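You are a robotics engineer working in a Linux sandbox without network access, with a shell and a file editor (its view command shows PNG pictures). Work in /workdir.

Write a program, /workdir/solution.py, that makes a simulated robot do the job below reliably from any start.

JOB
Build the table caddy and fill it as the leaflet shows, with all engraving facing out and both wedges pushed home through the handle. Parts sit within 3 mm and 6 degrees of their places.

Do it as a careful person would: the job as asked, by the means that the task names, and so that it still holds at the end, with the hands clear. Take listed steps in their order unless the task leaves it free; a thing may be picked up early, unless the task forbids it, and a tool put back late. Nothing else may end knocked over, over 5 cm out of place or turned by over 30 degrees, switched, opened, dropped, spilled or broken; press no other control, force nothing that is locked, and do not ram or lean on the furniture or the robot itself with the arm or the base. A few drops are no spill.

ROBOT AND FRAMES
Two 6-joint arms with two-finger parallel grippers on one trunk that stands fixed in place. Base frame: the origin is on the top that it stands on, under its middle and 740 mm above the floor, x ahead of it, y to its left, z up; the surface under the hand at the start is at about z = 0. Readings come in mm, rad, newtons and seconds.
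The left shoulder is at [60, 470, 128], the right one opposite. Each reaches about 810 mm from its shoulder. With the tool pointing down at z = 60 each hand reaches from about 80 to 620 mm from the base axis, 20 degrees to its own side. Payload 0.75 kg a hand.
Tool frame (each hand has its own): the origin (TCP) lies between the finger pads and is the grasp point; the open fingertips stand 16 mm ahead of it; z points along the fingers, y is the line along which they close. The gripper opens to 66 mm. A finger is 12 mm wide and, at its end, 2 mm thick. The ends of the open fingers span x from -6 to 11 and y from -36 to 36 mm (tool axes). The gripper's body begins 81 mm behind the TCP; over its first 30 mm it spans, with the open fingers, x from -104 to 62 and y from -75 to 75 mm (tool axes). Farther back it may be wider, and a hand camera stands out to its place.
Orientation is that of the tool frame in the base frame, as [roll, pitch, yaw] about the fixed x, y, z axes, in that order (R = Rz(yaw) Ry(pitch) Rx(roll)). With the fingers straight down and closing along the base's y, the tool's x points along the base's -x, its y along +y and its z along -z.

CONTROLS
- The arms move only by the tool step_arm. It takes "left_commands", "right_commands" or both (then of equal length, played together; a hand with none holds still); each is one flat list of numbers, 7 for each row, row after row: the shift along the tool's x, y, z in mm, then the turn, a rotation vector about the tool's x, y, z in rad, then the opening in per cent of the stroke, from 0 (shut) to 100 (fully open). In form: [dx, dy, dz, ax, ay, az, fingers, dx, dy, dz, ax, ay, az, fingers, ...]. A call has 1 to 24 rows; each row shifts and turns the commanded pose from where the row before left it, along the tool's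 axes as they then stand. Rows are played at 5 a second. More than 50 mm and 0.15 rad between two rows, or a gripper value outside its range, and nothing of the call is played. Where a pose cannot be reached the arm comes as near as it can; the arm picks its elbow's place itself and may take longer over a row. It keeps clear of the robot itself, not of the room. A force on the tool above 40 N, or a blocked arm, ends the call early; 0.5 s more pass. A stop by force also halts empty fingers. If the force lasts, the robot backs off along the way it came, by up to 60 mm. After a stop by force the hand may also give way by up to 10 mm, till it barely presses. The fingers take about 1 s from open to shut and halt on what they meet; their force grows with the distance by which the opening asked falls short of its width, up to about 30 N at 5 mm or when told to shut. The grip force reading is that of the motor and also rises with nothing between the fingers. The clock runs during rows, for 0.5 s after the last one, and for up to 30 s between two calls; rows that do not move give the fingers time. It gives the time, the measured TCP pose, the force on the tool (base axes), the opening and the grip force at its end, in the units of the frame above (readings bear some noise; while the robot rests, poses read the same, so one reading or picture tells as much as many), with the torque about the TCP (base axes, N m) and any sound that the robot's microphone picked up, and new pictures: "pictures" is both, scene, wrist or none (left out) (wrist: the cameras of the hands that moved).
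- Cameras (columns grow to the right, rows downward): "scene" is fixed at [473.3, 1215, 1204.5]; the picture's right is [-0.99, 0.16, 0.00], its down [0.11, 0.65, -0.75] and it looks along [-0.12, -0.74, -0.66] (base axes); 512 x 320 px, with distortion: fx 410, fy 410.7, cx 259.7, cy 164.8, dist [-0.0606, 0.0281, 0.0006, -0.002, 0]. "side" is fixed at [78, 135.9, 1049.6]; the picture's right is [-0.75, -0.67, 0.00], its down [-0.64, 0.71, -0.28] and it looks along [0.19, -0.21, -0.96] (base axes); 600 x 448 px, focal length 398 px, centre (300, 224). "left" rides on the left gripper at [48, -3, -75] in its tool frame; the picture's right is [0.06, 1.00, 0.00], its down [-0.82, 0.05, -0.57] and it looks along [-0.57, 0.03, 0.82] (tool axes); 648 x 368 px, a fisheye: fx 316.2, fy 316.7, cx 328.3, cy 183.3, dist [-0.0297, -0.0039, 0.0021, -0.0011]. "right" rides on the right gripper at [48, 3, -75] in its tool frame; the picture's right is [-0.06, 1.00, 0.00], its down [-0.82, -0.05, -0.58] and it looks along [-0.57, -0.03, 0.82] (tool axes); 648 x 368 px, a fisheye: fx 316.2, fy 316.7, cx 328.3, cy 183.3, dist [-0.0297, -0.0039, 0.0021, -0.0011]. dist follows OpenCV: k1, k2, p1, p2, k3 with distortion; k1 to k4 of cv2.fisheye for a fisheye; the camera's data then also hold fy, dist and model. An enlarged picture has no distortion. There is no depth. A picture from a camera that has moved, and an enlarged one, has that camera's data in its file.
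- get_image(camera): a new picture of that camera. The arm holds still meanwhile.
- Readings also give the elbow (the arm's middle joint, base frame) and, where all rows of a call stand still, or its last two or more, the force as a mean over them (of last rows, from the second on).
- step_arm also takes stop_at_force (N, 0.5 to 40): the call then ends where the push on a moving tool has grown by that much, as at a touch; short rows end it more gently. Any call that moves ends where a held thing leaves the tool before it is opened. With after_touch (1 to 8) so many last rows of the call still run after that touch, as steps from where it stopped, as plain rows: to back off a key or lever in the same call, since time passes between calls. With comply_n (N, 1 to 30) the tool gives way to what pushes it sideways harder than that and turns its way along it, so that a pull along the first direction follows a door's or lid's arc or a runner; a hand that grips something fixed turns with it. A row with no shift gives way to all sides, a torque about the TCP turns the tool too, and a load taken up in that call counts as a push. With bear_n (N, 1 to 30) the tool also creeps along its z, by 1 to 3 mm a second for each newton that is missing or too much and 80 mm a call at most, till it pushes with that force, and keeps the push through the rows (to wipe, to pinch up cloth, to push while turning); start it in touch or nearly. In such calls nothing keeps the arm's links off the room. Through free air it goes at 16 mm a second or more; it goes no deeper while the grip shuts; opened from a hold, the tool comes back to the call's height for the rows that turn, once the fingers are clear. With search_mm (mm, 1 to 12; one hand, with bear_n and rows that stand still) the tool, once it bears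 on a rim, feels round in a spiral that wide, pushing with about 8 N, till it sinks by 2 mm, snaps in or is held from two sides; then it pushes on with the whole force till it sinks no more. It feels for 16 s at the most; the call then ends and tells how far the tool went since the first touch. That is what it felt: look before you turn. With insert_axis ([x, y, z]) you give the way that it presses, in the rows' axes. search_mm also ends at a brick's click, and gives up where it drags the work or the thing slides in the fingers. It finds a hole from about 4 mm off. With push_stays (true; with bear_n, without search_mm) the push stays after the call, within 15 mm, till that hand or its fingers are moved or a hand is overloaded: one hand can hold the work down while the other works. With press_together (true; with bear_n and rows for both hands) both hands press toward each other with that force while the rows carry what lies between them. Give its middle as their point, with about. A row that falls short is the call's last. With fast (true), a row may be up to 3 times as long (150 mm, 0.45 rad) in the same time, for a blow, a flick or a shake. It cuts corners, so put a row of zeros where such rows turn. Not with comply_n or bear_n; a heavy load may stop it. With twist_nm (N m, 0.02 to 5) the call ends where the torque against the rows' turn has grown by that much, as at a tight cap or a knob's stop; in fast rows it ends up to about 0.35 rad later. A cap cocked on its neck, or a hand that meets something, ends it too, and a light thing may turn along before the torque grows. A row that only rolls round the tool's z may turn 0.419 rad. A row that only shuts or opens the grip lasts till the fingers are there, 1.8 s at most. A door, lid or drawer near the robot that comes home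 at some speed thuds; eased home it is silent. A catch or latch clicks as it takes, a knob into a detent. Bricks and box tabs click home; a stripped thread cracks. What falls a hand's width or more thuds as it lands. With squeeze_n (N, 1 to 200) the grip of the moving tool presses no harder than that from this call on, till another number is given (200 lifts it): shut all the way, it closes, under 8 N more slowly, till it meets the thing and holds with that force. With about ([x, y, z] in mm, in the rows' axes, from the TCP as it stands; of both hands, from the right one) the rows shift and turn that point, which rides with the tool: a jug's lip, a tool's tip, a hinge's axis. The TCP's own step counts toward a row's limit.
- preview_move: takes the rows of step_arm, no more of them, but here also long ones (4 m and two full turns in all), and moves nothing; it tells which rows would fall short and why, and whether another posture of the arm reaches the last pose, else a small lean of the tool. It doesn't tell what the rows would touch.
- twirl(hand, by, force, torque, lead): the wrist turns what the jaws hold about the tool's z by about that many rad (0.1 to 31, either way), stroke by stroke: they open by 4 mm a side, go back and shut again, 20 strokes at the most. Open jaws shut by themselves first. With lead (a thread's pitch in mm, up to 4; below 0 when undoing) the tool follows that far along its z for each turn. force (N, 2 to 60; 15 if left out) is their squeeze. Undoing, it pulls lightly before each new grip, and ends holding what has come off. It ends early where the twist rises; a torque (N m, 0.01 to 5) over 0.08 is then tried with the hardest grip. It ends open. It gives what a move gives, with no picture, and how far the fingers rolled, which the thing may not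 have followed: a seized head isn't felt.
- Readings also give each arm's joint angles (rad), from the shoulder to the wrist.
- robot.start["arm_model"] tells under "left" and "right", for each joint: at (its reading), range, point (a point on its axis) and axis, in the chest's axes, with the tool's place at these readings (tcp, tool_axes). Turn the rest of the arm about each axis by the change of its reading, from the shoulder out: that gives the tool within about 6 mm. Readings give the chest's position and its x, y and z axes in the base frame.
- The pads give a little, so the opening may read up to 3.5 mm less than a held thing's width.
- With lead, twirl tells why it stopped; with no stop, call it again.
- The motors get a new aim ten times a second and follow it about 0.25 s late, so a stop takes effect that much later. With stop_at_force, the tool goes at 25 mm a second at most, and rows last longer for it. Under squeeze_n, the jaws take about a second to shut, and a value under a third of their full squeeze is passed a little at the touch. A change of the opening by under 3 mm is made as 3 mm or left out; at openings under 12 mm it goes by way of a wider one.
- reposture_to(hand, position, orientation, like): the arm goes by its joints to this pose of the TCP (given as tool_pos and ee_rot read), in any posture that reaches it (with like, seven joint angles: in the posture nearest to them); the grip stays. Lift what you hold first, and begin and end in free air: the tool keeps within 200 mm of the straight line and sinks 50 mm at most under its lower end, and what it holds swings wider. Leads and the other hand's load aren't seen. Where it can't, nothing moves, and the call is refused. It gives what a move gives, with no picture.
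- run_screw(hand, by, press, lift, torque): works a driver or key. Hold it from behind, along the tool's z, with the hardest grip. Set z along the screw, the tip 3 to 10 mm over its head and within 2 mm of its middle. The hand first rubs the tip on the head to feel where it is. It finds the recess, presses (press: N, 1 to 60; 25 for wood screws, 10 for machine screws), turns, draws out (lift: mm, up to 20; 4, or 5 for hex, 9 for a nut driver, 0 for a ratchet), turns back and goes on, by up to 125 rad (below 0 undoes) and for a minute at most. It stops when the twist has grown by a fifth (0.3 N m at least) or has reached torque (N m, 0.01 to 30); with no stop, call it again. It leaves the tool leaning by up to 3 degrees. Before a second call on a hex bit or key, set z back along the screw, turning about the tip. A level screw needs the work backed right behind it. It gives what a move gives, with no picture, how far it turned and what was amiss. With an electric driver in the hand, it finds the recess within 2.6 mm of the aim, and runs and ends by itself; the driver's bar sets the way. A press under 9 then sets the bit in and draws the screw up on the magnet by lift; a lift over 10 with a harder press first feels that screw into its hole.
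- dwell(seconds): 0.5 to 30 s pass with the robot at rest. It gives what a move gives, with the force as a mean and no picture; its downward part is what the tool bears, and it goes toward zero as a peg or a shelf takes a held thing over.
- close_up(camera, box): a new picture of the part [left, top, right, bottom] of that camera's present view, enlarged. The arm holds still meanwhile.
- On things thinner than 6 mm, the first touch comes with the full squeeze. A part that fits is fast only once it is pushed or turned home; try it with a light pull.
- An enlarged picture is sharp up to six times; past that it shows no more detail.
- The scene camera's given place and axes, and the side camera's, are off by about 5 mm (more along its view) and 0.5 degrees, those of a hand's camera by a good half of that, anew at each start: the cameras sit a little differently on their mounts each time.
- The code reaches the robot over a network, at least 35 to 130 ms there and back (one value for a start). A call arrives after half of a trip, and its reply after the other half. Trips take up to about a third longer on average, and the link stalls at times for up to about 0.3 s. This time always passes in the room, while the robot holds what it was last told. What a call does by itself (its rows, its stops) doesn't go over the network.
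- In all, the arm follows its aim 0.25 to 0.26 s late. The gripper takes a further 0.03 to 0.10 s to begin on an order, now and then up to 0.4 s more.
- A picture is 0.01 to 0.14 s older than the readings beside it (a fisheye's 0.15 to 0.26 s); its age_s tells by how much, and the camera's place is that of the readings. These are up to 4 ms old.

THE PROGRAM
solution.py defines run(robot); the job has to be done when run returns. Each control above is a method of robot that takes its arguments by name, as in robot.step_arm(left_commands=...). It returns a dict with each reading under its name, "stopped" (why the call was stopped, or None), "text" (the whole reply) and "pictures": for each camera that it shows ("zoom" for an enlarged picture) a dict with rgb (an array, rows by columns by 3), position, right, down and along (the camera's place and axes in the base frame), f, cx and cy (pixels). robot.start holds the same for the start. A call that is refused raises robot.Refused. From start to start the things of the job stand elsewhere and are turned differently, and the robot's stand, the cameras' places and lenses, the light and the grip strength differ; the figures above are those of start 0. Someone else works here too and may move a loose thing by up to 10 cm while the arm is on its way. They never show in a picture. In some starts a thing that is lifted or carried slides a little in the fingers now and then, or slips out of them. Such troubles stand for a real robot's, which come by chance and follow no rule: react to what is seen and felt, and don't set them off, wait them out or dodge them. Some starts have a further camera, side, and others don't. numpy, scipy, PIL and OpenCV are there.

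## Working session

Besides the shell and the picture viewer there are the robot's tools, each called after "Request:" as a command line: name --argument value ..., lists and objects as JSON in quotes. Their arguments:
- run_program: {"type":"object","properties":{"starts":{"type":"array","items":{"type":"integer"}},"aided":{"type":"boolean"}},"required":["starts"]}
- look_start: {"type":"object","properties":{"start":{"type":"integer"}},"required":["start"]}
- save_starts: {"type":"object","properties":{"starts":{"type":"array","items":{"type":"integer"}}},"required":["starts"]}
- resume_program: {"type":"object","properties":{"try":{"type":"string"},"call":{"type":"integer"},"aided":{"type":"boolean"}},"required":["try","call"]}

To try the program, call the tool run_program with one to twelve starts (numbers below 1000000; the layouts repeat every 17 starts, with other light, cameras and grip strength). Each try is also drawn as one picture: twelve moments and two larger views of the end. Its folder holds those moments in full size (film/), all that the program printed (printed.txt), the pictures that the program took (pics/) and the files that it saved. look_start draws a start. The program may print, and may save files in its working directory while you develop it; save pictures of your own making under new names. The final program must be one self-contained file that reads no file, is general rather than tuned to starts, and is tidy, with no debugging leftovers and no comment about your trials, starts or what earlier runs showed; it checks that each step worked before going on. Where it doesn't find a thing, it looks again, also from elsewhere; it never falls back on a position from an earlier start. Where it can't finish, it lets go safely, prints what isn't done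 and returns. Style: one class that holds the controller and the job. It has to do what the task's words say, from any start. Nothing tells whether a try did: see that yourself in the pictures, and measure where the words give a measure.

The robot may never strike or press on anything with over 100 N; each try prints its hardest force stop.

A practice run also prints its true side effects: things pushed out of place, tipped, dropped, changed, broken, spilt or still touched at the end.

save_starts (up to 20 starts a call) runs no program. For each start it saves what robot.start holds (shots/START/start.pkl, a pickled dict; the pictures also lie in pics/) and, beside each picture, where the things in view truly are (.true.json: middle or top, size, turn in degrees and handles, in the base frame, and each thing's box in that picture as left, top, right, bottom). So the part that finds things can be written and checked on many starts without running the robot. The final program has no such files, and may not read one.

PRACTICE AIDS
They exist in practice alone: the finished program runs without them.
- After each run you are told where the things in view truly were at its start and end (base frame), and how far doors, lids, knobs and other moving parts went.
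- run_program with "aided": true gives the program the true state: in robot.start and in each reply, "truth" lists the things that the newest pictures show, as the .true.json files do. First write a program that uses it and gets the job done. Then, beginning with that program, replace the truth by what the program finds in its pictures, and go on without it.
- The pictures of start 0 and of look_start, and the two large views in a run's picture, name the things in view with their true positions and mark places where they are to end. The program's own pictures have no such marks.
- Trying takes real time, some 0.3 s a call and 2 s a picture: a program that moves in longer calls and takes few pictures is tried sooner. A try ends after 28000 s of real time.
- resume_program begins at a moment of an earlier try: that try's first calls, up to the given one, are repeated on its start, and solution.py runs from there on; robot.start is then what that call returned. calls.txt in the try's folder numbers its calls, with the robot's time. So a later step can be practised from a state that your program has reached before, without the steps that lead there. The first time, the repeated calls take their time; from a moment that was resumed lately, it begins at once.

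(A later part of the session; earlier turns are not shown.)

```bash
cd /workdir; cat src/a_geometry.py src/b_shapes.py src/b2_models.py
```

```text
"""Builds the table caddy and fills it.

The hand cameras fit outline models of the parts to their pictures. One Kalman filter holds the
poses of all things together with the calibration of both arms, so that every picture also tells
where the fingers truly are. Lengths are in mm, poses are 4 x 4 matrices, and a twist is a shift
followed by a rotation vector.
"""
import itertools
from types import SimpleNamespace as Record

import cv2
import numpy as np
from scipy.spatial import ConvexHull
from scipy.spatial.transform import Rotation

DEG = np.pi / 180


# ---------------------------------------------------------------- poses

def rot(vector):
    return cv2.Rodrigues(np.array(vector, float))[0]


def rotvec(R):
    axis = np.array([R[2, 1] - R[1, 2], R[0, 2] - R[2, 0], R[1, 0] - R[0, 1]]) / 2
    sine, cosine = np.linalg.norm(axis), (np.trace(R) - 1) / 2
    if cosine < -0.99:
        return Rotation.from_matrix(R).as_rotvec()
    return axis * np.arctan2(sine, cosine) / max(sine, 1e-12)


def pose(R=None, p=(0, 0, 0)):
    T = np.eye(4)
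    T[:3, 3] = p
    if R is not None:
        T[:3, :3] = R
    return T


def shift(x=0.0, y=0.0, z=0.0):
    return pose(None, (x, y, z))


def turn(axis, degrees):
    return pose(rot(np.eye(3)["xyz".index(axis)] * degrees * DEG))


def inv(T):
    return pose(T[:3, :3].T, -T[:3, :3].T @ T[:3, 3])


def apply(T, points):
    return np.asarray(points, float) @ T[:3, :3].T + T[:3, 3]


def screw(twist):
    return pose(rot(twist[3:]), rot(twist[3:] / 2) @ twist[:3])


def gap(A, B):
    """The step from pose A to pose B, in A's axes."""
    D = inv(A) @ B
    return np.r_[D[:3, 3], rotvec(D[:3, :3])]


def span(A, B):
    """How far apart two poses are, counting a turn by the way it moves a hand's length."""
    step = gap(A, B)
    return np.linalg.norm(step[:3]) + 150 * np.linalg.norm(step[3:])


def blend(A, B, share):
    step = gap(A, B) * share
    return A @ pose(rot(step[3:]), step[:3])


def adjoint(T):
    R, (x, y, z) = T[:3, :3], T[:3, 3]
    A = np.zeros((6, 6))
    A[:3, :3] = A[3:, 3:] = R
    A[:3, 3:] = np.array([[0, -z, y], [z, 0, -x], [-y, x, 0]]) @ R
    return A


def unit(v):
    return v / (np.linalg.norm(v, axis=-1, keepdims=True) + 1e-12)


def heading(v):
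    return np.arctan2(v[1], v[0]) / DEG


DOWN = turn("y", 180)
UPRIGHT = turn("x", 90)


# ---------------------------------------------------------------- convex solids

def corners(x0, x1, y0, y1, z0, z1):
    return list(itertools.product((x0, x1), (y0, y1), (z0, z1)))


def solid(points, step=8.0):
    """A convex solid: ten bounding planes, and points along its edges."""
    points = np.unique(np.array(points, float), axis=0)
    planes = np.unique(np.round(ConvexHull(points).equations, 6) + 0.0, axis=0)
    on = np.abs(points @ planes[:, :3].T + planes[:, 3]) < 1e-2
    rim = [np.linspace(points[i], points[j], int(np.linalg.norm(points[i] - points[j]) / step) + 2)
           for i, j in itertools.combinations(range(len(points)), 2) if (on[i] & on[j]).sum() >= 2]
    return Record(planes=np.resize(planes, (10, 4)), points=np.unique(np.vstack(rim), axis=0))


def block(*limits, step=8.0):
    return solid(corners(*limits), step)


def column(radius, z0, z1, top=None):
    angles = np.arange(8) * 45 * DEG
    return solid([(1.04 * r * np.cos(a), 1.04 * r * np.sin(a), z)
                  for r, z in ((radius, z0), (top or radius, z1)) for a in angles])


def placed(T, solids):
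    """The planes of solids that stand at T, as an array of solids by planes by 4."""
    return np.array([s.planes for s in solids]) @ inv(T)


def distances(planes, points):
    """How far each point lies outside the nearest solid."""
    flat = planes.reshape(-1, 4).astype(np.float32)
    heights = flat[:, :3] @ points.T.astype(np.float32) + flat[:, 3:]
    return heights.reshape(len(planes), 10, -1).max(1).min(0)


def blocked(planes, eye, points, margin):
    """Which points are hidden from the eye by a solid."""
    start = (planes[..., :3] @ eye + planes[..., 3] - margin)[..., None]
    end = planes[..., :3] @ points.T + planes[..., 3:] - margin
    near = ~((start > 0) & (end > 0)).any(1).all(1)
    start, end = start[near], end[near]
    where = start / np.where(np.abs(start - end) < 1e-9, 1e-9, start - end)
    enter = np.where(start > end, where, 0).max(1)
    leave = np.where(start < end, where, 1).min(1)
    return (enter < leave).any(0)


# ---------------------------------------------------------------- the arms

HANDS = ("left", "right")
OTHER = {"left": "right", "right": "left"}
SHOULDER = {"left": np.array([60.0, 470, 128]), "right": np.array([60.0, -470, 128])}
ELBOW, FOREARM, TOOL = np.array([59.55, 0, 300]), 300.0, 199.7
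JOINT_LOW = np.array([-2.6, -1.3, 0.42, -2.3, 0.25, -3.0])
JOINT_HIGH = np.array([2.6, 1.18, 2.9, 2.3, 2.15, 3.0])
STROKE = 66.0
TIP = 16.0

FINGER = solid(corners(-3.5, 8.5, 0, 2, TIP, TIP) + corners(-26, 32, 5, 29, -40, -58), 4.0)
PALM = [block(-22, 27, -75, 75, -96, -72), block(-20, 25, -48, 48, -73, -56),
        block(-108, -55, -27, 27, -137, -86), block(42, 64, -13, 13, -98, -76),
        block(-60, 27, -35, 35, -205, -96, step=20)]
UPPER_ARM = [block(-35, 80, -45, 45, 60, 335, step=40)]
LOWER_ARM = [block(-32, 32, -38, 38, -30, FOREARM + 25, step=25)]


def arm_frames(hand, q):
    """The frames of the six joints and of the tool."""
    frames, T = [], pose(None, SHOULDER[hand])
    links = (0, 0, ELBOW, (0, 0, FOREARM), 0, 0)
    for angle, axis, link in zip(q, (2, 1, 1, 2, 1, 2), links):
        T = T @ pose(rot(np.eye(3)[axis] * angle), link)
        frames.append(T)
    return frames + [T @ shift(z=TOOL)]


def arm_joints(hand, T):
    """The joint angles for a tool pose, with the elbow up and the wrist bent forward."""
    x, y, z = T[:3, 3] - TOOL * T[:3, 2] - SHOULDER[hand]
    upper, crook = np.linalg.norm(ELBOW), np.arctan2(ELBOW[0], ELBOW[2])
    cosine = (x * x + y * y + z * z - upper ** 2 - FOREARM ** 2) / (2 * upper * FOREARM)
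    bend = np.arccos(np.clip(cosine, -1, 1))
    waist = np.arctan2(y, x)
    lean = (np.arctan2(np.hypot(x, y), z) - crook
            - np.arctan2(FOREARM * np.sin(bend), upper + FOREARM * np.cos(bend)))
    M = (rot((0, 0, waist)) @ rot((0, lean + bend + crook, 0))).T @ T[:3, :3]
    return np.array([waist, lean, bend + crook, np.arctan2(M[1, 2], M[0, 2]),
                     np.arccos(np.clip(M[2, 2], -1, 1)), np.arctan2(M[2, 1], -M[2, 0])])


def joint_twists(frames):
    """The tool's twist about the base's origin for a turn of each joint."""
    axes = np.array([T[:3, k] for T, k in zip(frames, (2, 1, 1, 2, 1, 2))])
    return np.vstack([np.cross([T[:3, 3] for T in frames[:6]], axes).T, axes.T])


def joint_loads(frames, twists):
    """The moment of the arm's weight about each joint, in kg m."""
    masses = np.array([apply(frames[1], ELBOW / 2), apply(frames[2], (0, 0, FOREARM / 2)),
                       apply(frames[6], (-10, 0, -110))])
    rise = twists[2] + masses[:, 1:2] * twists[3] - masses[:, 0:1] * twists[4]
    carried = np.array([[1, 1, 0, 0, 0, 0], [1, 1, 1, 0, 0, 0], [1, 1, 1, 1, 1, 1]])
    return -0.8 * (rise * carried).sum(0) / 1000


def finger_frames(tool, opening):
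    mirror = np.diag([1.0, -1, 1, 1])
    return [tool @ shift(y=opening / 2), tool @ mirror @ shift(y=opening / 2)]


# ---------------------------------------------------------------- the things

THICK = 5.7
BASE_TOP = 10.5
WALL = 50.0


def arc(x, y, radius, start, end, count=7):
    angles = np.linspace(start, end, count) * DEG
    return list(zip(x + radius * np.cos(angles), y + radius * np.sin(angles)))


def slot(x, y, width, height):
    return [(x + sx * width / 2, y + sy * height / 2) for sx, sy in ((-1, -1), (1, -1), (1, 1), (-1, 1))]


def hole(x, y, diameter):
    return arc(x, y, diameter / 2, 0, 350, 36)


def tab(x, width, y, length):
    side = np.sign(length) * width / 2
    return [(x + side, y), (x + side, y + length), (x - side, y + length), (x - side, y)]


def mirrored(half):
    return half + [(-x, y) for x, y in half[::-1]]


def plate(outline, holes=(), boxes=None, sharp=(-999, 999)):
    """A flat part in its x-y plane. Its edges are bevelled, and so left out, beyond `sharp` in y."""
    loops = [np.array(outline, float)] + [np.array(h, float)[::-1] for h in holes]
    low, high = loops[0].min(0), loops[0].max(0)
    mask = np.zeros(((high - low + 16) * 2).astype(int)[::-1], np.uint8)
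    cv2.fillPoly(mask, [np.round((loop - low + 8) * 32).astype(np.int32) for loop in loops], 1, shift=4)
    depth = (cv2.distanceTransform(mask, cv2.DIST_L2, 3) - cv2.distanceTransform(1 - mask, cv2.DIST_L2, 3)) / 2
    points, normals = [], []
    for loop in loops:
        for a, b in zip(loop, np.roll(loop, -1, 0)):
            length = np.linalg.norm(b - a)
            count = max(1, int(length / 2.5)) if length > 1.2 else 0
            for p in a + (np.arange(count)[:, None] + 0.5) / max(count, 1) * (b - a):
                if sharp[0] < p[1] < sharp[1]:
                    points.append((*p, 0))
                    normals.append(((b - a)[1] / length, (a - b)[0] / length, 0))
    boxes = boxes or [(low[0], high[0], low[1], high[1])]
    return Record(flat=True, points=np.array(points), normals=np.array(normals), depth=depth, low=low, high=high,
                  middle=np.r_[(low + high) / 2, 0],
                  solids=[block(*b, -THICK / 2, THICK / 2, step=6.0) for b in boxes])


def inside(shape, xy):
    """How deep points lie inside a plate's outline."""
    index = np.clip(np.round((xy - shape.low + 8) * 2).astype(int), 0, np.array(shape.depth.shape[::-1]) - 1)
    return shape.depth[index[..., 1], index[..., 0]]


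def plate_cuts(shape, eye, points, margin):
    """Which sight lines meet a plate before their point, and which meet it behind."""
    rays = points - eye
    before, behind = np.zeros((2, len(points)), bool)
    for z in (-THICK / 2, THICK / 2):
        where = (z - eye[2]) / np.where(np.abs(rays[:, 2]) < 1e-9, 1e-9, rays[:, 2])
        met = (where > 0) & (inside(shape, eye[:2] + where[:, None] * rays[:, :2]) > -margin)
        before |= met & (where < 0.998)
        behind |= met & (where >= 0.998)
    return before, behind


FACE_ON_RIM, FACE_ON_GROUND, RIM_ON_GROUND, CONTOUR = range(4)


def plate_edges(shape, eye):
    """The edges that the eye sees: points, tangents, outward directions and kinds."""
    P, N = shape.points, shape.normals
    tangents = np.cross((0, 0, 1), N)
    up = np.array([0, 0, np.copysign(1, eye[2])])
    face, back = P + up * THICK / 2, P - up * THICK / 2
    rim = ((eye - P) * N).sum(1) > 0
    if abs(eye[2]) < 0.1 * np.linalg.norm(eye - shape.middle):
        probe = P[:, None, :2] + unit(eye - P)[:, None, :2] * np.arange(3, 150, 6)[:, None]
        rim &= (inside(shape, probe) < 0).all(1) & ((unit(eye - P) * N).sum(1) > 0.3)
        outward = np.repeat([up, -up], rim.sum(), 0)
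        return (np.vstack([face[rim], back[rim]]), np.vstack([tangents[rim]] * 2), outward,
                np.full(len(outward), RIM_ON_GROUND))
    share = (face[:, 2] - eye[2]) / (back[:, 2] - eye[2])
    clear = rim & (inside(shape, eye[:2] + share[:, None] * (back - eye)[:, :2]) < -0.8)
    return (np.vstack([face, back[clear]]), np.vstack([tangents, tangents[clear]]), np.vstack([N, N[clear]]),
            np.r_[np.where(clear, FACE_ON_RIM, FACE_ON_GROUND), np.full(clear.sum(), RIM_ON_GROUND)])


BOARD = [p for k, (x, y) in enumerate(((101, 61), (-101, 61), (-101, -61), (101, -61)))
         for p in arc(x, y, 5, 90 * k, 90 * k + 90)]
BASE = plate(BOARD, [slot(x, y, 24.5, 6.15) for x in (-55, 55) for y in (-56, 0, 56)]
             + [slot(x, y, 6.15, 18.5) for x in (-96, 96) for y in (-35, 35)])
DECK = plate(BOARD, [slot(x, y, 6.3, 14.7) for x in (-96, 96) for y in (-35, 35)]
             + [slot(0, 0, 100.4, 6.4), slot(0, -47, 56.5, 6.7), hole(0, 37, 29)]
             + [hole(x, y, d) for x in (-66, 66) for y, d in ((-28, 36.3), (28.5, 44.3))])
HANDLE = plate(mirrored(tab(55, 24, 0, -8) + [(92.6, 0), (92.6, WALL), (50, WALL)] + arc(36, 109, 14, 0, 90)
                        + [(36, 125)]),
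               [arc(25, 96, 11, -90, 90, 9) + arc(-25, 96, 11, 90, 270, 9)]
               + [slot(x, 62.5, 6.3, 13.6) for x in (-24, 24)],
               [(-92.6, 92.6, -8, WALL), (-50, 50, WALL, 125)], (-5.5, 122.5))
LONG_WALL = plate(mirrored(tab(55, 24, 0, -8) + [(92.6, 0), (92.6, WALL)]), sharp=(-5.5, 999))
END_WALL = plate(mirrored(tab(35, 18, 0, -8) + [(58.85, 0), (58.85, WALL)] + tab(35, 14, WALL, 6)),
                 sharp=(-5.5, 53.5))
PLAQUE = plate(mirrored([(27.5, 0)] + arc(22.5, 107, 5, 0, 90)), sharp=(2.5, 999))
WEDGE = plate([(-16, 0), (20, 0), (20, 11.5), (0, 13), (0, 32), (-16, 32)], boxes=[(-16, 0, 0, 32), (0, 20, 0, 13)])


def round_edges(shape, eye):
    pass


SHAPES = {"base": BASE, "deck": DECK, "handle": HANDLE, "first end wall": END_WALL, "second end wall": END_WALL,
          "first long wall": LONG_WALL, "second long wall": LONG_WALL, "plaque": PLAQUE,
          "first wedge": WEDGE, "second wedge": WEDGE}
ROOM = [block(-2000, 2000, -2000, 2000, -100, 0, step=4000), block(-150, 50, -50, 50, 0, 900, step=4000)]
PLAY = np.array([0.5, 0.5, 0.5, 0.12 * DEG, 0.12 * DEG, 0.12 * DEG])
GLARE = np.array([1.0, 1, -1, 0])
TRUST = np.array([1.0, 0.7, 0.3, 0.5])
LEVERS = np.array([550, 550, 400, 220, 220, 110])
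MARGIN, ARM_MARGIN = 20.0, 10.0
```

```bash
cd /workdir; cat src/c_pictures.py src/d_estimate.py
```

```text
# ---------------------------------------------------------------- pictures

def camera_pose(picture):
    axes = np.array([picture["right"], picture["down"], picture["along"]], float).T
    return pose(Rotation.from_matrix(axes).as_matrix(), picture["position"])


def make_lens(picture):
    return Record(focal=np.array([picture["f"], picture.get("fy", picture["f"])]),
                  centre=np.array([picture["cx"], picture["cy"]]) - 0.5, size=np.array(picture["rgb"].shape[1::-1]),
                  fisheye=picture["dist"] if picture.get("model") == "fisheye" else None)


def make_view(picture, hand):
    rgb = cv2.GaussianBlur(picture["rgb"].astype(np.float32), (0, 0), 0.7)
    return Record(hand=hand, rgb=rgb, edges=None, **vars(make_lens(picture)))


def project(view, points):
    """Pixels of points given in the camera's frame."""
    x, y, z = points[..., 0], points[..., 1], points[..., 2]
    if view.fisheye is None:
        scale = 1 / np.maximum(z, 1e-3)
    else:
        radius = np.hypot(x, y) + 1e-9
        angle, k = np.arctan2(radius, z), view.fisheye
        square = np.minimum(angle * angle, 2.0)
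        scale = angle * (1 + square * (k[0] + square * (k[1] + square * (k[2] + square * k[3])))) / radius
    return np.stack([x * scale, y * scale], -1) * view.focal + view.centre


def in_frame(view, pixels, border=4):
    within = ((pixels > border) & (pixels < view.size - 1 - border)).all(-1)
    if view.fisheye is not None:
        within &= np.linalg.norm(pixels - view.centre, axis=-1) < 315
    return within


def sample(image, pixels):
    grid = pixels.astype(np.float32)
    return cv2.remap(image, grid[..., 0], grid[..., 1], cv2.INTER_LINEAR, borderMode=cv2.BORDER_REPLICATE)


def edge_lines(view, points, tangents, outward):
    """Edge points in the camera's frame: their pixels, outward normals, and shift along these per mm."""
    pixels = project(view, points)
    slope = np.stack([(project(view, points + step) - pixels) * 100 for step in np.eye(3) / 100], -1)
    along = np.einsum("nij,nj->ni", slope, tangents)
    normals = unit(np.c_[along[:, 1], -along[:, 0]])
    gradients = np.einsum("ni,nij->nj", normals, slope)
    sign = np.where((gradients * outward).sum(1) < 0, -1, 1)[:, None]
    return pixels, normals * sign, gradients * sign


def seek_edges(view, pixels, normals, kinds, reach):
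    """How far along its normal each edge lies in the picture, and how clear it is (0 to 1)."""
    steps = np.arange(-reach - 1.5, reach + 1.6, 0.5)
    rgb = sample(view.rgb, pixels[:, None] + steps[:, None] * normals[:, None])
    wood, light = rgb[..., 0] - 0.6 * rgb[..., 2], rgb.mean(2)
    kinds = kinds[:, None]
    change = np.where(kinds == RIM_ON_GROUND, light[:, 2:] - light[:, :-2], wood[:, :-2] - wood[:, 2:])
    if (kinds == CONTOUR).any():
        change = np.where(kinds == CONTOUR, np.linalg.norm(rgb[:, 2:] - rgb[:, :-2], axis=2) * 0.7, change)
    middle, steps = change[:, 1:-1], steps[2:-2]
    contrast = np.minimum(middle / (light[:, 2:-2] + 25), 0.2)
    peak = (middle >= change[:, :-2]) & (middle > change[:, 2:]) & (middle > 3)
    score = np.where(peak, contrast, 0) * np.exp(-(steps / reach) ** 2)
    rows, best = np.arange(len(pixels)), score.argmax(1)
    a, b, c = (change[rows, best + k] for k in range(3))
    offsets = steps[best] + np.clip(0.25 * (a - c) / np.minimum(a - 2 * b + c, -1e-6), -0.5, 0.5)
    return offsets, np.where(score[rows, best] > 0, np.clip(contrast[rows, best] / 0.08, 0, 1), 0)


def edge_distances(view):
    """For 16 directions, each pixel's distance to an edge where wood ends in that direction."""
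    if view.edges is None:
        level = np.log(np.maximum(view.rgb[..., 0] - 0.6 * view.rgb[..., 2], 0) + 25)
        gx, gy = (cv2.Sobel(level, cv2.CV_32F, *d) for d in ((1, 0), (0, 1)))
        found = cv2.Canny((gx * 500).astype(np.int16), (gy * 500).astype(np.int16), 120, 240, L2gradient=True) > 0
        sector = np.arctan2(-gy[found], -gx[found]) * 8 / np.pi
        view.edges = np.empty((16, *found.shape), np.float32)
        for k in range(16):
            free = np.ones(found.shape, np.uint8)
            free[found] = np.abs((sector - k + 8) % 16 - 8) > 0.9
            view.edges[k] = cv2.distanceTransform(free, cv2.DIST_L2, 3)
    return view.edges


def lookup(image, view, pixels):
    """The image's value at each pixel, and nothing outside it."""
    index = np.clip(pixels + 0.5, 0, view.size - 1).astype(int)
    return image[index[..., 1], index[..., 0]] * ((pixels >= 0) & (pixels < view.size)).all(-1)


class CaddyJob:
    """The controller of both arms, and the job that it does."""

    def __init__(self, robot):
        self.robot = robot
        self.random = np.random.default_rng(0)
        self.things, self.slots = {}, {}
        self.state, self.cov = np.zeros(0), np.zeros((0, 0))
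        self.read, self.joints, self.loads, self.mount, self.lens = {}, {}, {}, {}, {}
        self.opening = {hand: STROKE for hand in HANDS}
        for hand in HANDS:
            self.reserve(hand, [2.2 * DEG] * 6 + [0, 0.6 * DEG, 0.8 * DEG, 4 * DEG, 4 * DEG, 0])
            self.state[self.slots[hand]][6:] = np.array([0, 1, 0.6, 6, 6, 0]) * DEG
            self.reserve(hand + " play", PLAY)
        self.take(robot.start)
        self.aim = dict(self.read)
        for hand in HANDS:
            self.mount[hand] = inv(self.read[hand]) @ camera_pose(robot.start["pictures"][hand])
            self.lens[hand] = make_lens(robot.start["pictures"][hand])
            self.put(hand + " camera", self.mount[hand], [3, 3, 3] + [0.3 * DEG] * 3, hand)

    # ------------------------------------------------------------ the estimate

    def reserve(self, name, spread):
        """Gives a name its own part of the state, or starts that part afresh."""
        if name not in self.slots:
            self.slots[name] = slice(len(self.state), len(self.state) + len(spread))
            self.state, self.cov = np.pad(self.state, (0, len(spread))), np.pad(self.cov, (0, len(spread)))
        part = self.slots[name]
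        self.state[part] = self.cov[part] = self.cov[:, part] = 0
        self.cov[part, part] = np.diag(np.square(spread))

    def put(self, name, T, spread, parent=None, shape=None):
        """Takes a thing to be at T in its parent's frame, give or take the spread."""
        self.things[name] = Record(pose=T, parent=parent, shape=shape or SHAPES.get(name))
        self.reserve(name, spread)

    def loosen(self, name, spread):
        self.cov[self.slots[name], self.slots[name]] += np.diag(np.square(spread))

    def take(self, reply):
        """Notes a reply's readings."""
        self.reply = reply
        for hand in HANDS:
            R = Rotation.from_euler("xyz", reply[hand + "_ee_rot"]).as_matrix()
            self.note(hand, pose(R, reply[hand + "_tool_pos"]))

    def note(self, hand, T):
        """Notes a tool's reading. What the calibration leaves unexplained fades as the arm moves."""
        moved = span(self.read.get(hand, T), T)
        if moved > 0.3:
            keep, part = min(np.exp(-moved / 150), 0.93), self.slots[hand + " play"]
            self.state[part] *= keep
            self.cov[part] *= keep
            self.cov[:, part] *= keep
            self.loosen(hand + " play", PLAY * np.sqrt(1 - keep ** 2))
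        self.read[hand], self.joints[hand] = T, arm_joints(hand, T)
        frames = arm_frames(hand, self.joints[hand])
        self.loads[hand] = joint_loads(frames, joint_twists(frames))

    def true_joints(self, hand, state=None):
        errors = (self.state if state is None else state)[self.slots[hand]]
        return self.joints[hand] + errors[:6] + errors[6:] * self.loads[hand]

    def where(self, name, state=None):
        """The pose of a thing, or of a hand's tool."""
        state = self.state if state is None else state
        if name in HANDS:
            return arm_frames(name, self.true_joints(name, state))[-1] @ screw(state[self.slots[name + " play"]])
        thing = self.things[name]
        T = thing.pose @ screw(state[self.slots[name]])
        return self.where(thing.parent, state) @ T if thing.parent else T

    def sway(self, name, state):
        """How a thing's twist about the base's origin depends on the state."""
        if name in HANDS:
            slope, own = np.zeros((6, len(state))), name + " play"
            twists = joint_twists(arm_frames(name, self.true_joints(name, state)))
            slope[:, self.slots[name]] = np.hstack([twists, twists * self.loads[name]])
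        else:
            parent, own = self.things[name].parent, name
            slope = self.sway(parent, state) if parent else np.zeros((6, len(state)))
        slope[:, self.slots[own]] = adjoint(self.where(name, state))
        return slope

    def hand_planes(self, hand, state=None, fingers_only=False):
        frames = arm_frames(hand, self.true_joints(hand, state))
        tool = self.where(hand, state)
        parts = [placed(T, [FINGER]) for T in finger_frames(tool, self.reply[hand + "_opening"])]
        if not fingers_only:
            parts += [placed(tool, PALM), placed(frames[1], UPPER_ARM), placed(frames[2], LOWER_ARM)]
        return np.vstack(parts)

    def visible_edges(self, view, names, state):
        """For each thing, the edges that nothing hides, in the thing's own frame."""
        camera = self.where(view.hand + " camera", state)
        eye, shown = camera[:3, 3], {}
        poses = {name: self.where(name, state) for name, thing in self.things.items() if thing.shape}
        shapes = {name: self.things[name].shape for name in poses}
        for name in names:
            shape, T = shapes[name], poses[name]
            edges = (plate_edges if shape.flat else round_edges)(shape, apply(inv(T), eye))
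            points = apply(T, edges[0])
            local = apply(inv(camera), points)
            keep = np.flatnonzero((local[:, 2] > 20) & in_frame(view, project(view, local)))
            solids = [self.hand_planes(view.hand, state, True), self.hand_planes(OTHER[view.hand], state)]
            solids += [placed(poses[n], s.solids) for n, s in shapes.items() if n != name and not s.flat]
            if len(keep):
                keep = keep[~blocked(np.vstack(solids), eye, points[keep], 1.0)]
            for other, plate_shape in shapes.items():
                if other != name and plate_shape.flat and len(keep):
                    back = inv(poses[other])
                    before, behind = plate_cuts(plate_shape, apply(back, eye), apply(back, points[keep]), 0.5)
                    keep = keep[~(before | behind & (edges[3][keep] == FACE_ON_GROUND))]
            if len(keep) >= 8:
                shown[name] = [column[keep] for column in edges]
        return shown

    def relate(self, view, shown, state):
        """The edges in the camera's frame, and how the things' twists there depend on the state."""
        camera = view.hand + " camera"
        back, own = inv(self.where(camera, state)), self.sway(camera, state)
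        points, tangents, outward, slopes = [], [], [], []
        for name, (P, T, N, _) in shown.items():
            D = back @ self.where(name, state)
            points.append(apply(D, P))
            tangents.append(T @ D[:3, :3].T)
            outward.append(N @ D[:3, :3].T)
            slopes.append(adjoint(back) @ (self.sway(name, state) - own))
        owner = np.repeat(np.arange(len(shown)), [len(P) for P in points])
        kinds = np.concatenate([edges[3] for edges in shown.values()])
        return np.vstack(points), np.vstack(tangents), np.vstack(outward), kinds, owner, np.vstack(slopes)

    def rough_fit(self, view, names):
        """The likely state whose outlines lie nearest to the picture's edges, found by sampling."""
        shown = self.visible_edges(view, names, self.state)
        if not shown:
            return self.state
        points, tangents, outward, kinds, owner, slopes = self.relate(view, shown, self.state)
        pick = np.flatnonzero(kinds <= FACE_ON_GROUND)
        if len(pick) < 8:
            return self.state
        pick = pick[::len(pick) // 120 + 1]
        points, owner = points[pick], owner[pick]
        normals = edge_lines(view, points, tangents[pick], outward[pick])[1]
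        sectors = np.round(np.arctan2(normals[:, 1], normals[:, 0]) * 8 / np.pi).astype(int) % 16
        values, vectors = np.linalg.eigh(slopes @ self.cov @ slopes.T)
        basis = self.cov @ slopes.T @ vectors / np.sqrt(np.maximum(values, 1e-12))
        twists = (slopes @ basis).reshape(len(shown), 6, -1)[owner]
        moves = (twists[:, :3] + np.cross(twists[:, 3:], points[:, :, None], axis=1)).astype(np.float32)
        draws = self.random.normal(size=(3000, basis.shape[1]))
        for limit in np.array([14, 10, 7, 5, 3]) * max(1, view.focal[0] / 450):
            moved = points.astype(np.float32) + np.moveaxis(moves @ draws.T.astype(np.float32), 2, 0)
            index = np.clip(project(view, moved) + 0.5, 0, view.size - 1).astype(int)
            cost = np.minimum(edge_distances(view)[sectors, index[..., 1], index[..., 0]], limit).mean(1) / limit
            elite = draws[np.argsort(cost + 0.002 * np.square(draws).sum(1))[:20]]
            parents = elite[self.random.integers(0, [[6], [20], [20]], (3, 800))]
            draws = np.vstack([elite, parents[0] + 0.6 * (parents[1] - parents[2])
                               + 0.01 * limit * self.random.normal(size=parents[0].shape)])
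        return self.state + basis @ elite[0]

    def fit(self, view, names, rough=False):
        """Fits outlines to a picture. Gives the new state and covariance, and the share of edges found."""
        state = self.rough_fit(view, names) if rough else self.state
        first = 7 * max(1, view.focal[0] / 450)
        for step, reach in enumerate((first, first * 0.7, first * 0.5, 2.5, 2.5)):
            if step % 2 == 0:
                shown = self.visible_edges(view, names, state)
                if not shown:
                    return Record(state=self.state, cov=self.cov, share={}, count={})
            points, tangents, outward, kinds, owner, slopes = self.relate(view, shown, state)
            pixels, normals, gradients = edge_lines(view, points, tangents, outward)
            offsets, clarity = seek_edges(view, pixels, normals, kinds, reach)
            size = len(slopes)
            rows = np.zeros((len(points), size + 1))
            rows[np.arange(len(points))[:, None], 6 * owner[:, None] + np.arange(6)] = np.c_[
                gradients, np.cross(points, gradients)]
            rows[:, size] = GLARE[kinds]
            offsets = offsets - 0.3 * GLARE[kinds]
            scale = np.linalg.norm(gradients, axis=1)
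            trust = clarity * TRUST[kinds] / (0.3 + 0.08 * scale ** 2)
            prior = np.pad(slopes @ self.cov @ slopes.T, (0, 1))
            prior[size, size] = 0.05
            done = np.r_[slopes @ (state - self.state), 0]
            misses = offsets
            for _ in range(4):
                weights = trust / (1 + (misses / (0.3 * reach + 0.1 * scale)) ** 2) ** 2
                information = rows.T @ (rows * weights[:, None])
                gain = np.linalg.inv(np.eye(size + 1) + information @ prior)
                pull = gain @ (rows.T @ (weights * offsets) + information @ done)
                misses = offsets - rows @ (prior @ pull - done)
            spread = self.cov @ slopes.T
            state = self.state + spread @ pull[:size]
        cov = self.cov - spread @ (gain @ information)[:size, :size] @ spread.T
        found = (clarity > 0.3) & (np.abs(misses) < 0.8 + 0.25 * scale)
        return Record(state=state, cov=(cov + cov.T) / 2,
                      share={n: np.average(found[owner == k], weights=TRUST[kinds][owner == k])
                             for k, n in enumerate(shown)},
                      count={n: len(edges[0]) for n, edges in shown.items()})

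    def accept(self, fit):
        self.state, self.cov = fit.state, fit.cov

    def snap(self, hand, points=None):
        """A picture from a hand's camera: the whole of it, or enlarged around some points."""
        if points is None:
            picture = self.robot.get_image(camera=hand)["pictures"][hand]
        else:
            whole = self.lens[hand]
            pixels = project(whole, apply(inv(self.where(hand + " camera")), points))
            low, high = pixels.min(0), pixels.max(0)
            half = np.clip((high - low).max() / 2 + 12, 60, 190)
            x = np.clip((low[0] + high[0]) / 2, half, whole.size[0] - half)
            y = np.clip((low[1] + high[1]) / 2, 10, whole.size[1] - 10)
            box = [float(v) for v in (x - half, y - 10, x + half, y + 10)]
            picture = self.robot.close_up(camera=hand, box=box)["pictures"]["zoom"]
        self.note(hand, camera_pose(picture) @ inv(self.mount[hand]))
        return make_view(picture, hand)
```

```bash
cd /workdir; cat src/e_motion.py dev.py solution.py build.py raw.py ortho.py
```

```text
    # ------------------------------------------------------------ planning

    def motor_joints(self, hand, q):
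        """The readings at which the joints truly stand at q."""
        frames, errors = arm_frames(hand, q), self.state[self.slots[hand]]
        return q - errors[:6] - errors[6:] * joint_loads(frames, joint_twists(frames))

    def reach(self, hand, T):
        """The joint angles for a tool pose, or None where it is out of reach."""
        q = arm_joints(hand, T)
        motor = q - self.state[self.slots[hand]][:6]
        return q if q[2] > JOINT_LOW[2] and (motor > JOINT_LOW).all() and (motor < JOINT_HIGH).all() else None

    def carried(self, hand):
        def root(name):
            parent = self.things[name].parent if name in self.things else None
            return root(parent) if parent else name
        return [name for name, thing in self.things.items() if thing.shape and root(name) == hand]

    def obstacles(self, hand, ignore=(), other_arm=True):
        """The planes of everything that this arm must keep off."""
        skip = [*ignore, *self.carried(hand)]
        parts = [placed(self.where(name), thing.shape.solids)
                 for name, thing in self.things.items() if thing.shape and name not in skip]
        if other_arm:
            parts.append(self.hand_planes(OTHER[hand]) - [0, 0, 0, ARM_MARGIN])
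        return np.vstack(parts + [placed(np.eye(4), ROOM)])

    def hand_points(self, hand, opening=None, load=True):
        """Points of the gripper and of what it holds, in the tool's frame."""
        frames = finger_frames(np.eye(4), self.reply[hand + "_opening"] if opening is None else opening)
        parts = [apply(T, FINGER.points) for T in frames] + [s.points for s in PALM]
        for name in self.carried(hand) if load else ():
            T = inv(self.where(hand)) @ self.where(name)
            parts += [apply(T, s.points) for s in self.things[name].shape.solids]
        return np.vstack(parts)

    def clearance(self, hand, q, points, planes):
        frames = arm_frames(hand, q)
        cloud = [apply(frames[6], points), apply(frames[1], UPPER_ARM[0].points), apply(frames[2], LOWER_ARM[0].points)]
        return distances(planes, np.vstack(cloud)).min()

    def room_at(self, hand, T, points, planes):
        q = self.reach(hand, T)
        return -np.inf if q is None else self.clearance(hand, q, points, planes)

    def raised(self, hand, T, rise):
        """Joint angles for a pose higher up, drawn in towards the shoulder as far as that takes."""
        inward = unit((SHOULDER[hand] - T[:3, 3]) * [1, 1, 0])
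        for draw in (0, 25, 50, 90, 140):
            q = self.reach(hand, shift(*(inward * draw + [0, 0, rise]))@ T)
            if q is not None:
                return q
        return None

    def route(self, hand, goal, margin=MARGIN):
        """Joint angles along a free way to a tool pose, or None."""
        here, start, end = self.where(hand), self.true_joints(hand), self.reach(hand, goal)
        if end is None:
            return None
        points, planes = self.hand_points(hand), self.obstacles(hand)
        first, last = (self.clearance(hand, q, points, planes) for q in (start, end))

        def follow(vias):
            path = [start]
            for q in vias + [end]:
                path += list(np.linspace(path[-1], q, int(np.abs((q - path[-1]) * LEVERS).max() / 12) + 2)[1:])
            for k in sorted(range(1, len(path) - 1), key=lambda k: k % 5):
                need = min(margin, first - 2 + 1.5 * k, last - 2 + 1.5 * (len(path) - 1 - k))
                if self.clearance(hand, path[k], points, planes) < need:
                    return None
            return path

        def detours():
            yield []
            rises = sorted(itertools.product((0, 50, 110, 180), repeat=2), key=sum)[1:]
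            ends = [[self.raised(hand, T, rise) for T, rise in zip((here, goal), pair) if rise] for pair in rises]
            ends += [[self.reach(hand, T @ shift(z=-back)) for T in (here, goal)] for back in (50, 100)]
            ends = [vias for vias in ends if all(q is not None for q in vias)]
            yield from ends
            for _ in range(150):
                vias = ends[self.random.integers(len(ends))] if ends else [start, end]
                middle = (vias[0] + vias[-1]) / 2 + self.random.normal(size=6) * [0.3, 0.25, 0.25, 0.2, 0.2, 0.4]
                yield [vias[0], np.clip(middle, JOINT_LOW + 0.1, JOINT_HIGH - 0.1), vias[-1]]

        return next(filter(None, map(follow, detours())), None)

    # ------------------------------------------------------------ moving

    def command(self, hand, T):
        """The pose to command for the tool to be truly at T."""
        q = arm_joints(hand, T @ inv(screw(self.state[self.slots[hand + " play"]])))
        return arm_frames(hand, self.motor_joints(hand, q))[-1]

    def play(self, hand, aims, rest=0, **options):
        """Commands poses one after the other, then rests for some rows."""
        rows, last = [], self.aim[hand]
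        for aim in aims:
            step = gap(last, aim)
            count = int(max(np.linalg.norm(step[:3]) / 48, np.linalg.norm(step[3:]) / 0.145)) + 1
            rows += [blend(last, aim, (k + 1) / count) for k in range(count)]
            last = aim
        rows += [last] * rest
        for k in range(0, len(rows), 24):
            numbers = []
            for aim in rows[k:k + 24]:
                numbers += [*gap(self.aim[hand], aim).tolist(), float(100 * self.opening[hand] / STROKE)]
                self.aim[hand] = aim
            self.take(self.robot.step_arm(**{hand + "_commands": numbers}, **options))
            if self.reply["stopped"] or span(self.aim[hand], self.read[hand]) > 60:
                self.aim[hand] = self.read[hand]
                raise RuntimeError(f"the {hand} arm was stopped: {self.reply['stopped']}")

    def travel(self, hand, goal, rest=2):
        """Moves the tool to a pose through free air."""
        path = self.route(hand, goal) or self.route(hand, goal, MARGIN / 2)
        if path is None:
            raise RuntimeError(f"no free way for the {hand} arm")
        poses = [arm_frames(hand, q)[-1] for q in path]
        steps = [gap(A, B) for A, B in zip(poses, poses[1:])]
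        times = np.cumsum([0] + [max(np.linalg.norm(s[:3]) / 40, np.linalg.norm(s[3:]) / 0.13) for s in steps])
        count = int(times[-1] * 1.15) + 2
        phase = np.arange(1, count + 1) / count
        moments = (phase - 0.1 * np.sin(2 * np.pi * phase)) * times[-1]
        joints = np.array([np.interp(moments, times, column) for column in np.transpose(path)]).T
        self.play(hand, [self.command(hand, arm_frames(hand, q)[-1]) for q in joints], rest)

    def slide(self, hand, goal, pace=12.0, rest=0):
        """Moves the commanded pose straight to where the tool would be at the goal."""
        start, end = self.aim[hand], self.command(hand, goal)
        count = int(span(start, end) / pace) + 1
        self.play(hand, [blend(start, end, (k + 1) / count) for k in range(count)], rest)

    def grip(self, hand, opening, **options):
        self.opening[hand] = opening
        self.play(hand, [], 3, **options)

    def viewpoint(self, hand, target, bearing, tilt, distance, roll=0.0):
        """The tool pose from which the hand's camera has a point ahead of the fingers."""
        sight = pose(None, target) @ turn("z", bearing) @ turn("y", -tilt) @ turn("z", roll) @ DOWN
        return sight @ shift(z=-distance) @ turn("y", 8) @ shift(*-self.mount[hand][:3, 3])

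import sys,os,pickle,time,traceback,copy
sys.path.insert(0,'/workdir')
from job import *
import job
np.set_printoptions(precision=2,suppress=True,linewidth=170)
def deg(g): return np.r_[g[:3],np.degrees(g[3:])]
def xyz(T): return np.r_[T[:3,3],Rotation.from_matrix(T[:3,:3]).as_euler('xyz',degrees=True)]
class Spy:
    def __init__(s,r): s.r=r; s.start=r.start; s.Refused=r.Refused; s.calls=0; s.last=None
    def __getattr__(s,n):
        def call(**k): s.calls+=1; s.last=getattr(s.r,n)(**k); return s.last
        return call
class Dev(CaddyJob):
    def __init__(s,robot,resume=None):
        robot=Spy(robot); s.n=0; s.logf=open('log.txt','w'); os.makedirs('views',exist_ok=True)
        if resume:
            s.restore(resume); s.robot=robot; robot.calls=s.calls; s.take(robot.start)
        else: super().__init__(robot)
    def log(s,*a): print(f"[{s.reply['time']:.0f}]",*a,file=s.logf,flush=True)
    def memory(s):
        d={k:v for k,v in s.__dict__.items() if k not in('robot','logf','views')}
        d['reply']={k:v for k,v in s.reply.items() if k!='pictures'}
        d['things']={n:Record(**{**t.__dict__,'shape':None if t.shape is SHAPES.get(n) else t.shape}) for n,t in s.things.items()}
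        return d
    def restore(s,d):
        if isinstance(d,str): d=pickle.load(open(d,'rb'))
        s.__dict__.update(copy.deepcopy(d))
        for n,t in s.things.items(): t.shape=t.shape or SHAPES.get(n)
    def mark(s,tag):
        s.calls=s.robot.calls
        pickle.dump(s.memory(),open(f'mark_{tag}.pkl','wb')); s.log('MARK',tag,'call',s.calls)
    def take(s,reply):
        super().take(reply)
        if reply.get('stopped') or 'short' in reply.get('text',''): s.log('STOP',reply['stopped'],reply['text'][:300])
    def snap(s,hand,points=None):
        v=super().snap(hand,points); s.n+=1; v.n=s.n
        pic=list(s.robot.last['pictures'].values())[0]
        pickle.dump((s.memory(),pic,hand),open(f'views/{s.n:03d}.pkl','wb')); return v
    def fit(s,view,names,rough=False):
        t=time.process_time(); f=super().fit(view,names,rough)
        s.log('fit',view.n,view.hand,'rough' if rough else '',{n:(round(float(v),2),f.count[n]) for n,v in f.share.items()},f'{time.process_time()-t:.2f}s')
        if s.robot is not None: cv2.imwrite(f'views/{view.n:03d}.jpg',s.draw(view,names,f.state))
        return f
    def draw(s,view,names,state=None,scale=1):
        state=s.state if state is None else state
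        im=np.ascontiguousarray(view.rgb[...,::-1].clip(0,255).astype(np.uint8))
        if scale!=1: im=cv2.resize(im,None,fx=scale,fy=scale,interpolation=cv2.INTER_CUBIC)
        cam=s.where(view.hand+' camera',state)
        for n,(P,T,N,K) in s.visible_edges(view,names,state).items():
            p=(project(view,apply(inv(cam)@s.where(n,state),P))+0.5)*scale-0.5
            for q,k in zip(p,K): cv2.circle(im,tuple(np.round(q*16).astype(int).tolist()),12,[(0,0,255),(255,0,255),(0,255,0),(255,255,0)][k],-1,cv2.LINE_AA,4)
        cv2.putText(im,f'{view.n} {view.hand} t{s.reply["time"]:.0f}',(3,14),0,0.5,(0,255,255),1)
        return im
    def calib(s):
        for h in HANDS:
            e=s.state[s.slots[h]]; s.log(h,'off',np.degrees(e[:6]),'flex',np.degrees(e[7:11]),'mount',deg(s.state[s.slots[h+' camera']]),'+-',np.sqrt(np.diag(s.cov)[s.slots[h+' camera']])[:3],'play',deg(s.state[s.slots[h+' play']]))
def load(run,n):
    """offline: the job's memory and the view as they were at picture n"""
    d,pic,hand=pickle.load(open(f'/workdir/runs/{run}/views/{n:03d}.pkl','rb'))
    j=Dev.__new__(Dev); j.restore(d); j.robot=None; j.logf=sys.stdout
    v=make_view(pic,hand); v.n=n; return j,v
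import sys
sys.path.insert(0,'/workdir')
from dev import *
def run(robot):
    j=Dev(robot)
    T={t['name']:t for t in robot.start['truth']}
    b=T['caddy base']; d=T['caddy deck']; dx,dy=T['caddy handle']['centre'][0]-460,T['caddy handle']['centre'][1]-245
    flat=[1,1,0.3,0.1*DEG,0.1*DEG,0.5*DEG]
    j.put('base',shift(*b['centre'][:2],BASE_TOP-THICK/2)@turn('z',b['yaw']),flat)
    j.put('deck',shift(*d['centre'][:2],23)@turn('z',-90),[.3,.3,.5,.1*DEG,.1*DEG,.1*DEG])
    def look(h,tg,bearing,tilt,dist,roll,names,pts=None,rough=True):
        try: j.travel(h,j.viewpoint(h,tg,bearing,tilt,dist,roll),3)
        except RuntimeError as e: j.log(e,tg,bearing,tilt,dist,roll); return
        v=j.snap(h,pts); f=j.fit(v,names,rough)
        if f.share and min(f.share.values())>0.55: j.accept(f)
        return v
    c=j.where('base')[:3,3]; e=j.where('deck')[:3,3]
    box=lambda p,r:np.array(corners(-r,r,-r,r,0,0))+p
    j.travel('right',shift(330,-330,300)@DOWN)
    for a in ((-70,10,300,0),(-70,20,280,80),(-70,20,280,-80),(-90,45,300,0),(-50,15,250,150)): look('left',c,*a,['base'],box(c,110))
    j.calib()
    r=np.array([350+dx,245+dy,20]); w=np.array([445+dx,-20+dy,20])
    for tg,a in ((r,(0,45,300,0)),(r,(-30,50,300,0)),(r,(-80,50,300,0)),(r,(-40,5,330,0)),(w,(-40,50,230,0)),(w,(-70,50,230,0))):
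        look('left',tg,*a,['base'],box(tg,110 if tg is r else 80),False)
    j.travel('left',shift(250,300,300)@turn('z',-30)@DOWN)
    for tg,a in ((c,(70,10,300,0)),(e,(40,15,280,80)),(e,(40,15,280,-80)),(c,(90,45,300,0)),(e,(40,35,300,0))): look('right',tg,*a,['base','deck'],box(tg,110))
    j.calib()
    for tg,a in ((w,(30,50,230,0)),(w,(50,35,230,0))): look('right',tg,*a,['base'],box(tg,80),False)
    for n in ('ketchup bottle','mustard bottle','salt shaker','pepper shaker','toothpick dispenser'):
        if n in T:
            p=np.array(T[n]['centre']); j.log(n,p,j.n+1)
            look('right',p,heading(p-SHOULDER['right']),45,270,0,['deck'],np.array(corners(-30,30,-30,30,-80,80))+p,False)
    for tg,a in (((400,-450,0),(0,10,380,0)),((400,-550,0),(-20,20,380,-60)),((500,-150,0),(30,25,400,0))): look('right',np.array(tg),*a,['deck'],None,False)
    j.calib(); j.mark('end')
import glob,sys
src=''.join(open(f).read() for f in sorted(glob.glob('/workdir/src/*.py'),key=lambda f:(f.split('/')[-1][0],f.split('/')[-1][1]!='_',f)))
open('/workdir/job.py','w').write(src)
if len(sys.argv)>1: open('/workdir/solution.py','w').write(src)
# raw.py RUN cols scale n... : raw pictures (or with prefix j: drawn) -> v/a.png
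import sys,pickle,cv2
from mont import mont
ims=[]
for n in sys.argv[4:]:
    if n[0]=='j': ims.append(cv2.imread(f'runs/{sys.argv[1]}/views/{int(n[1:]):03d}.jpg')); continue
    d,pic,h=pickle.load(open(f'runs/{sys.argv[1]}/views/{int(n):03d}.pkl','rb')); im=pic['rgb'][...,::-1].copy(); cv2.putText(im,n+' '+h,(3,14),0,0.5,(0,255,255),1); ims.append(im)
mont(ims,int(sys.argv[2]),'v/a.png',float(sys.argv[3]))
from dev import *
from mont import mont
def ortho(j,v,T,x0,x1,y0,y1,s=4,grid=10,gain=1.3):
    """plane z=0 of T, x right, y up"""
    X,Y=np.meshgrid(np.arange(x0,x1,1/s),np.arange(y1,y0,-1/s))
    P=apply(inv(j.where(v.hand+' camera'))@T,np.stack([X,Y,0*X],-1)); p=project(v,P).astype(np.float32)
    im=(cv2.remap(v.rgb,p[...,0],p[...,1],cv2.INTER_CUBIC)*gain).clip(0,255).astype(np.uint8)[...,::-1].copy(); ov=im.copy()
    for x in range(int(np.ceil(x0/grid))*grid,int(x1),grid):
        cv2.line(ov,(int((x-x0)*s),0),(int((x-x0)*s),9999),(255,255,0),1)
        if x%(2*grid)==0: cv2.putText(im,str(x),(int((x-x0)*s)+1,10),0,0.35,(0,255,255),1)
    for y in range(int(np.ceil(y0/grid))*grid,int(y1),grid):
        cv2.line(ov,(0,int((y1-y)*s)),(9999,int((y1-y)*s)),(255,255,0),1)
        if y%(2*grid)==0: cv2.putText(im,str(y),(0,int((y1-y)*s)-1),0,0.35,(0,255,255),1)
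    return cv2.addWeighted(im,0.8,ov,0.2,0)
```

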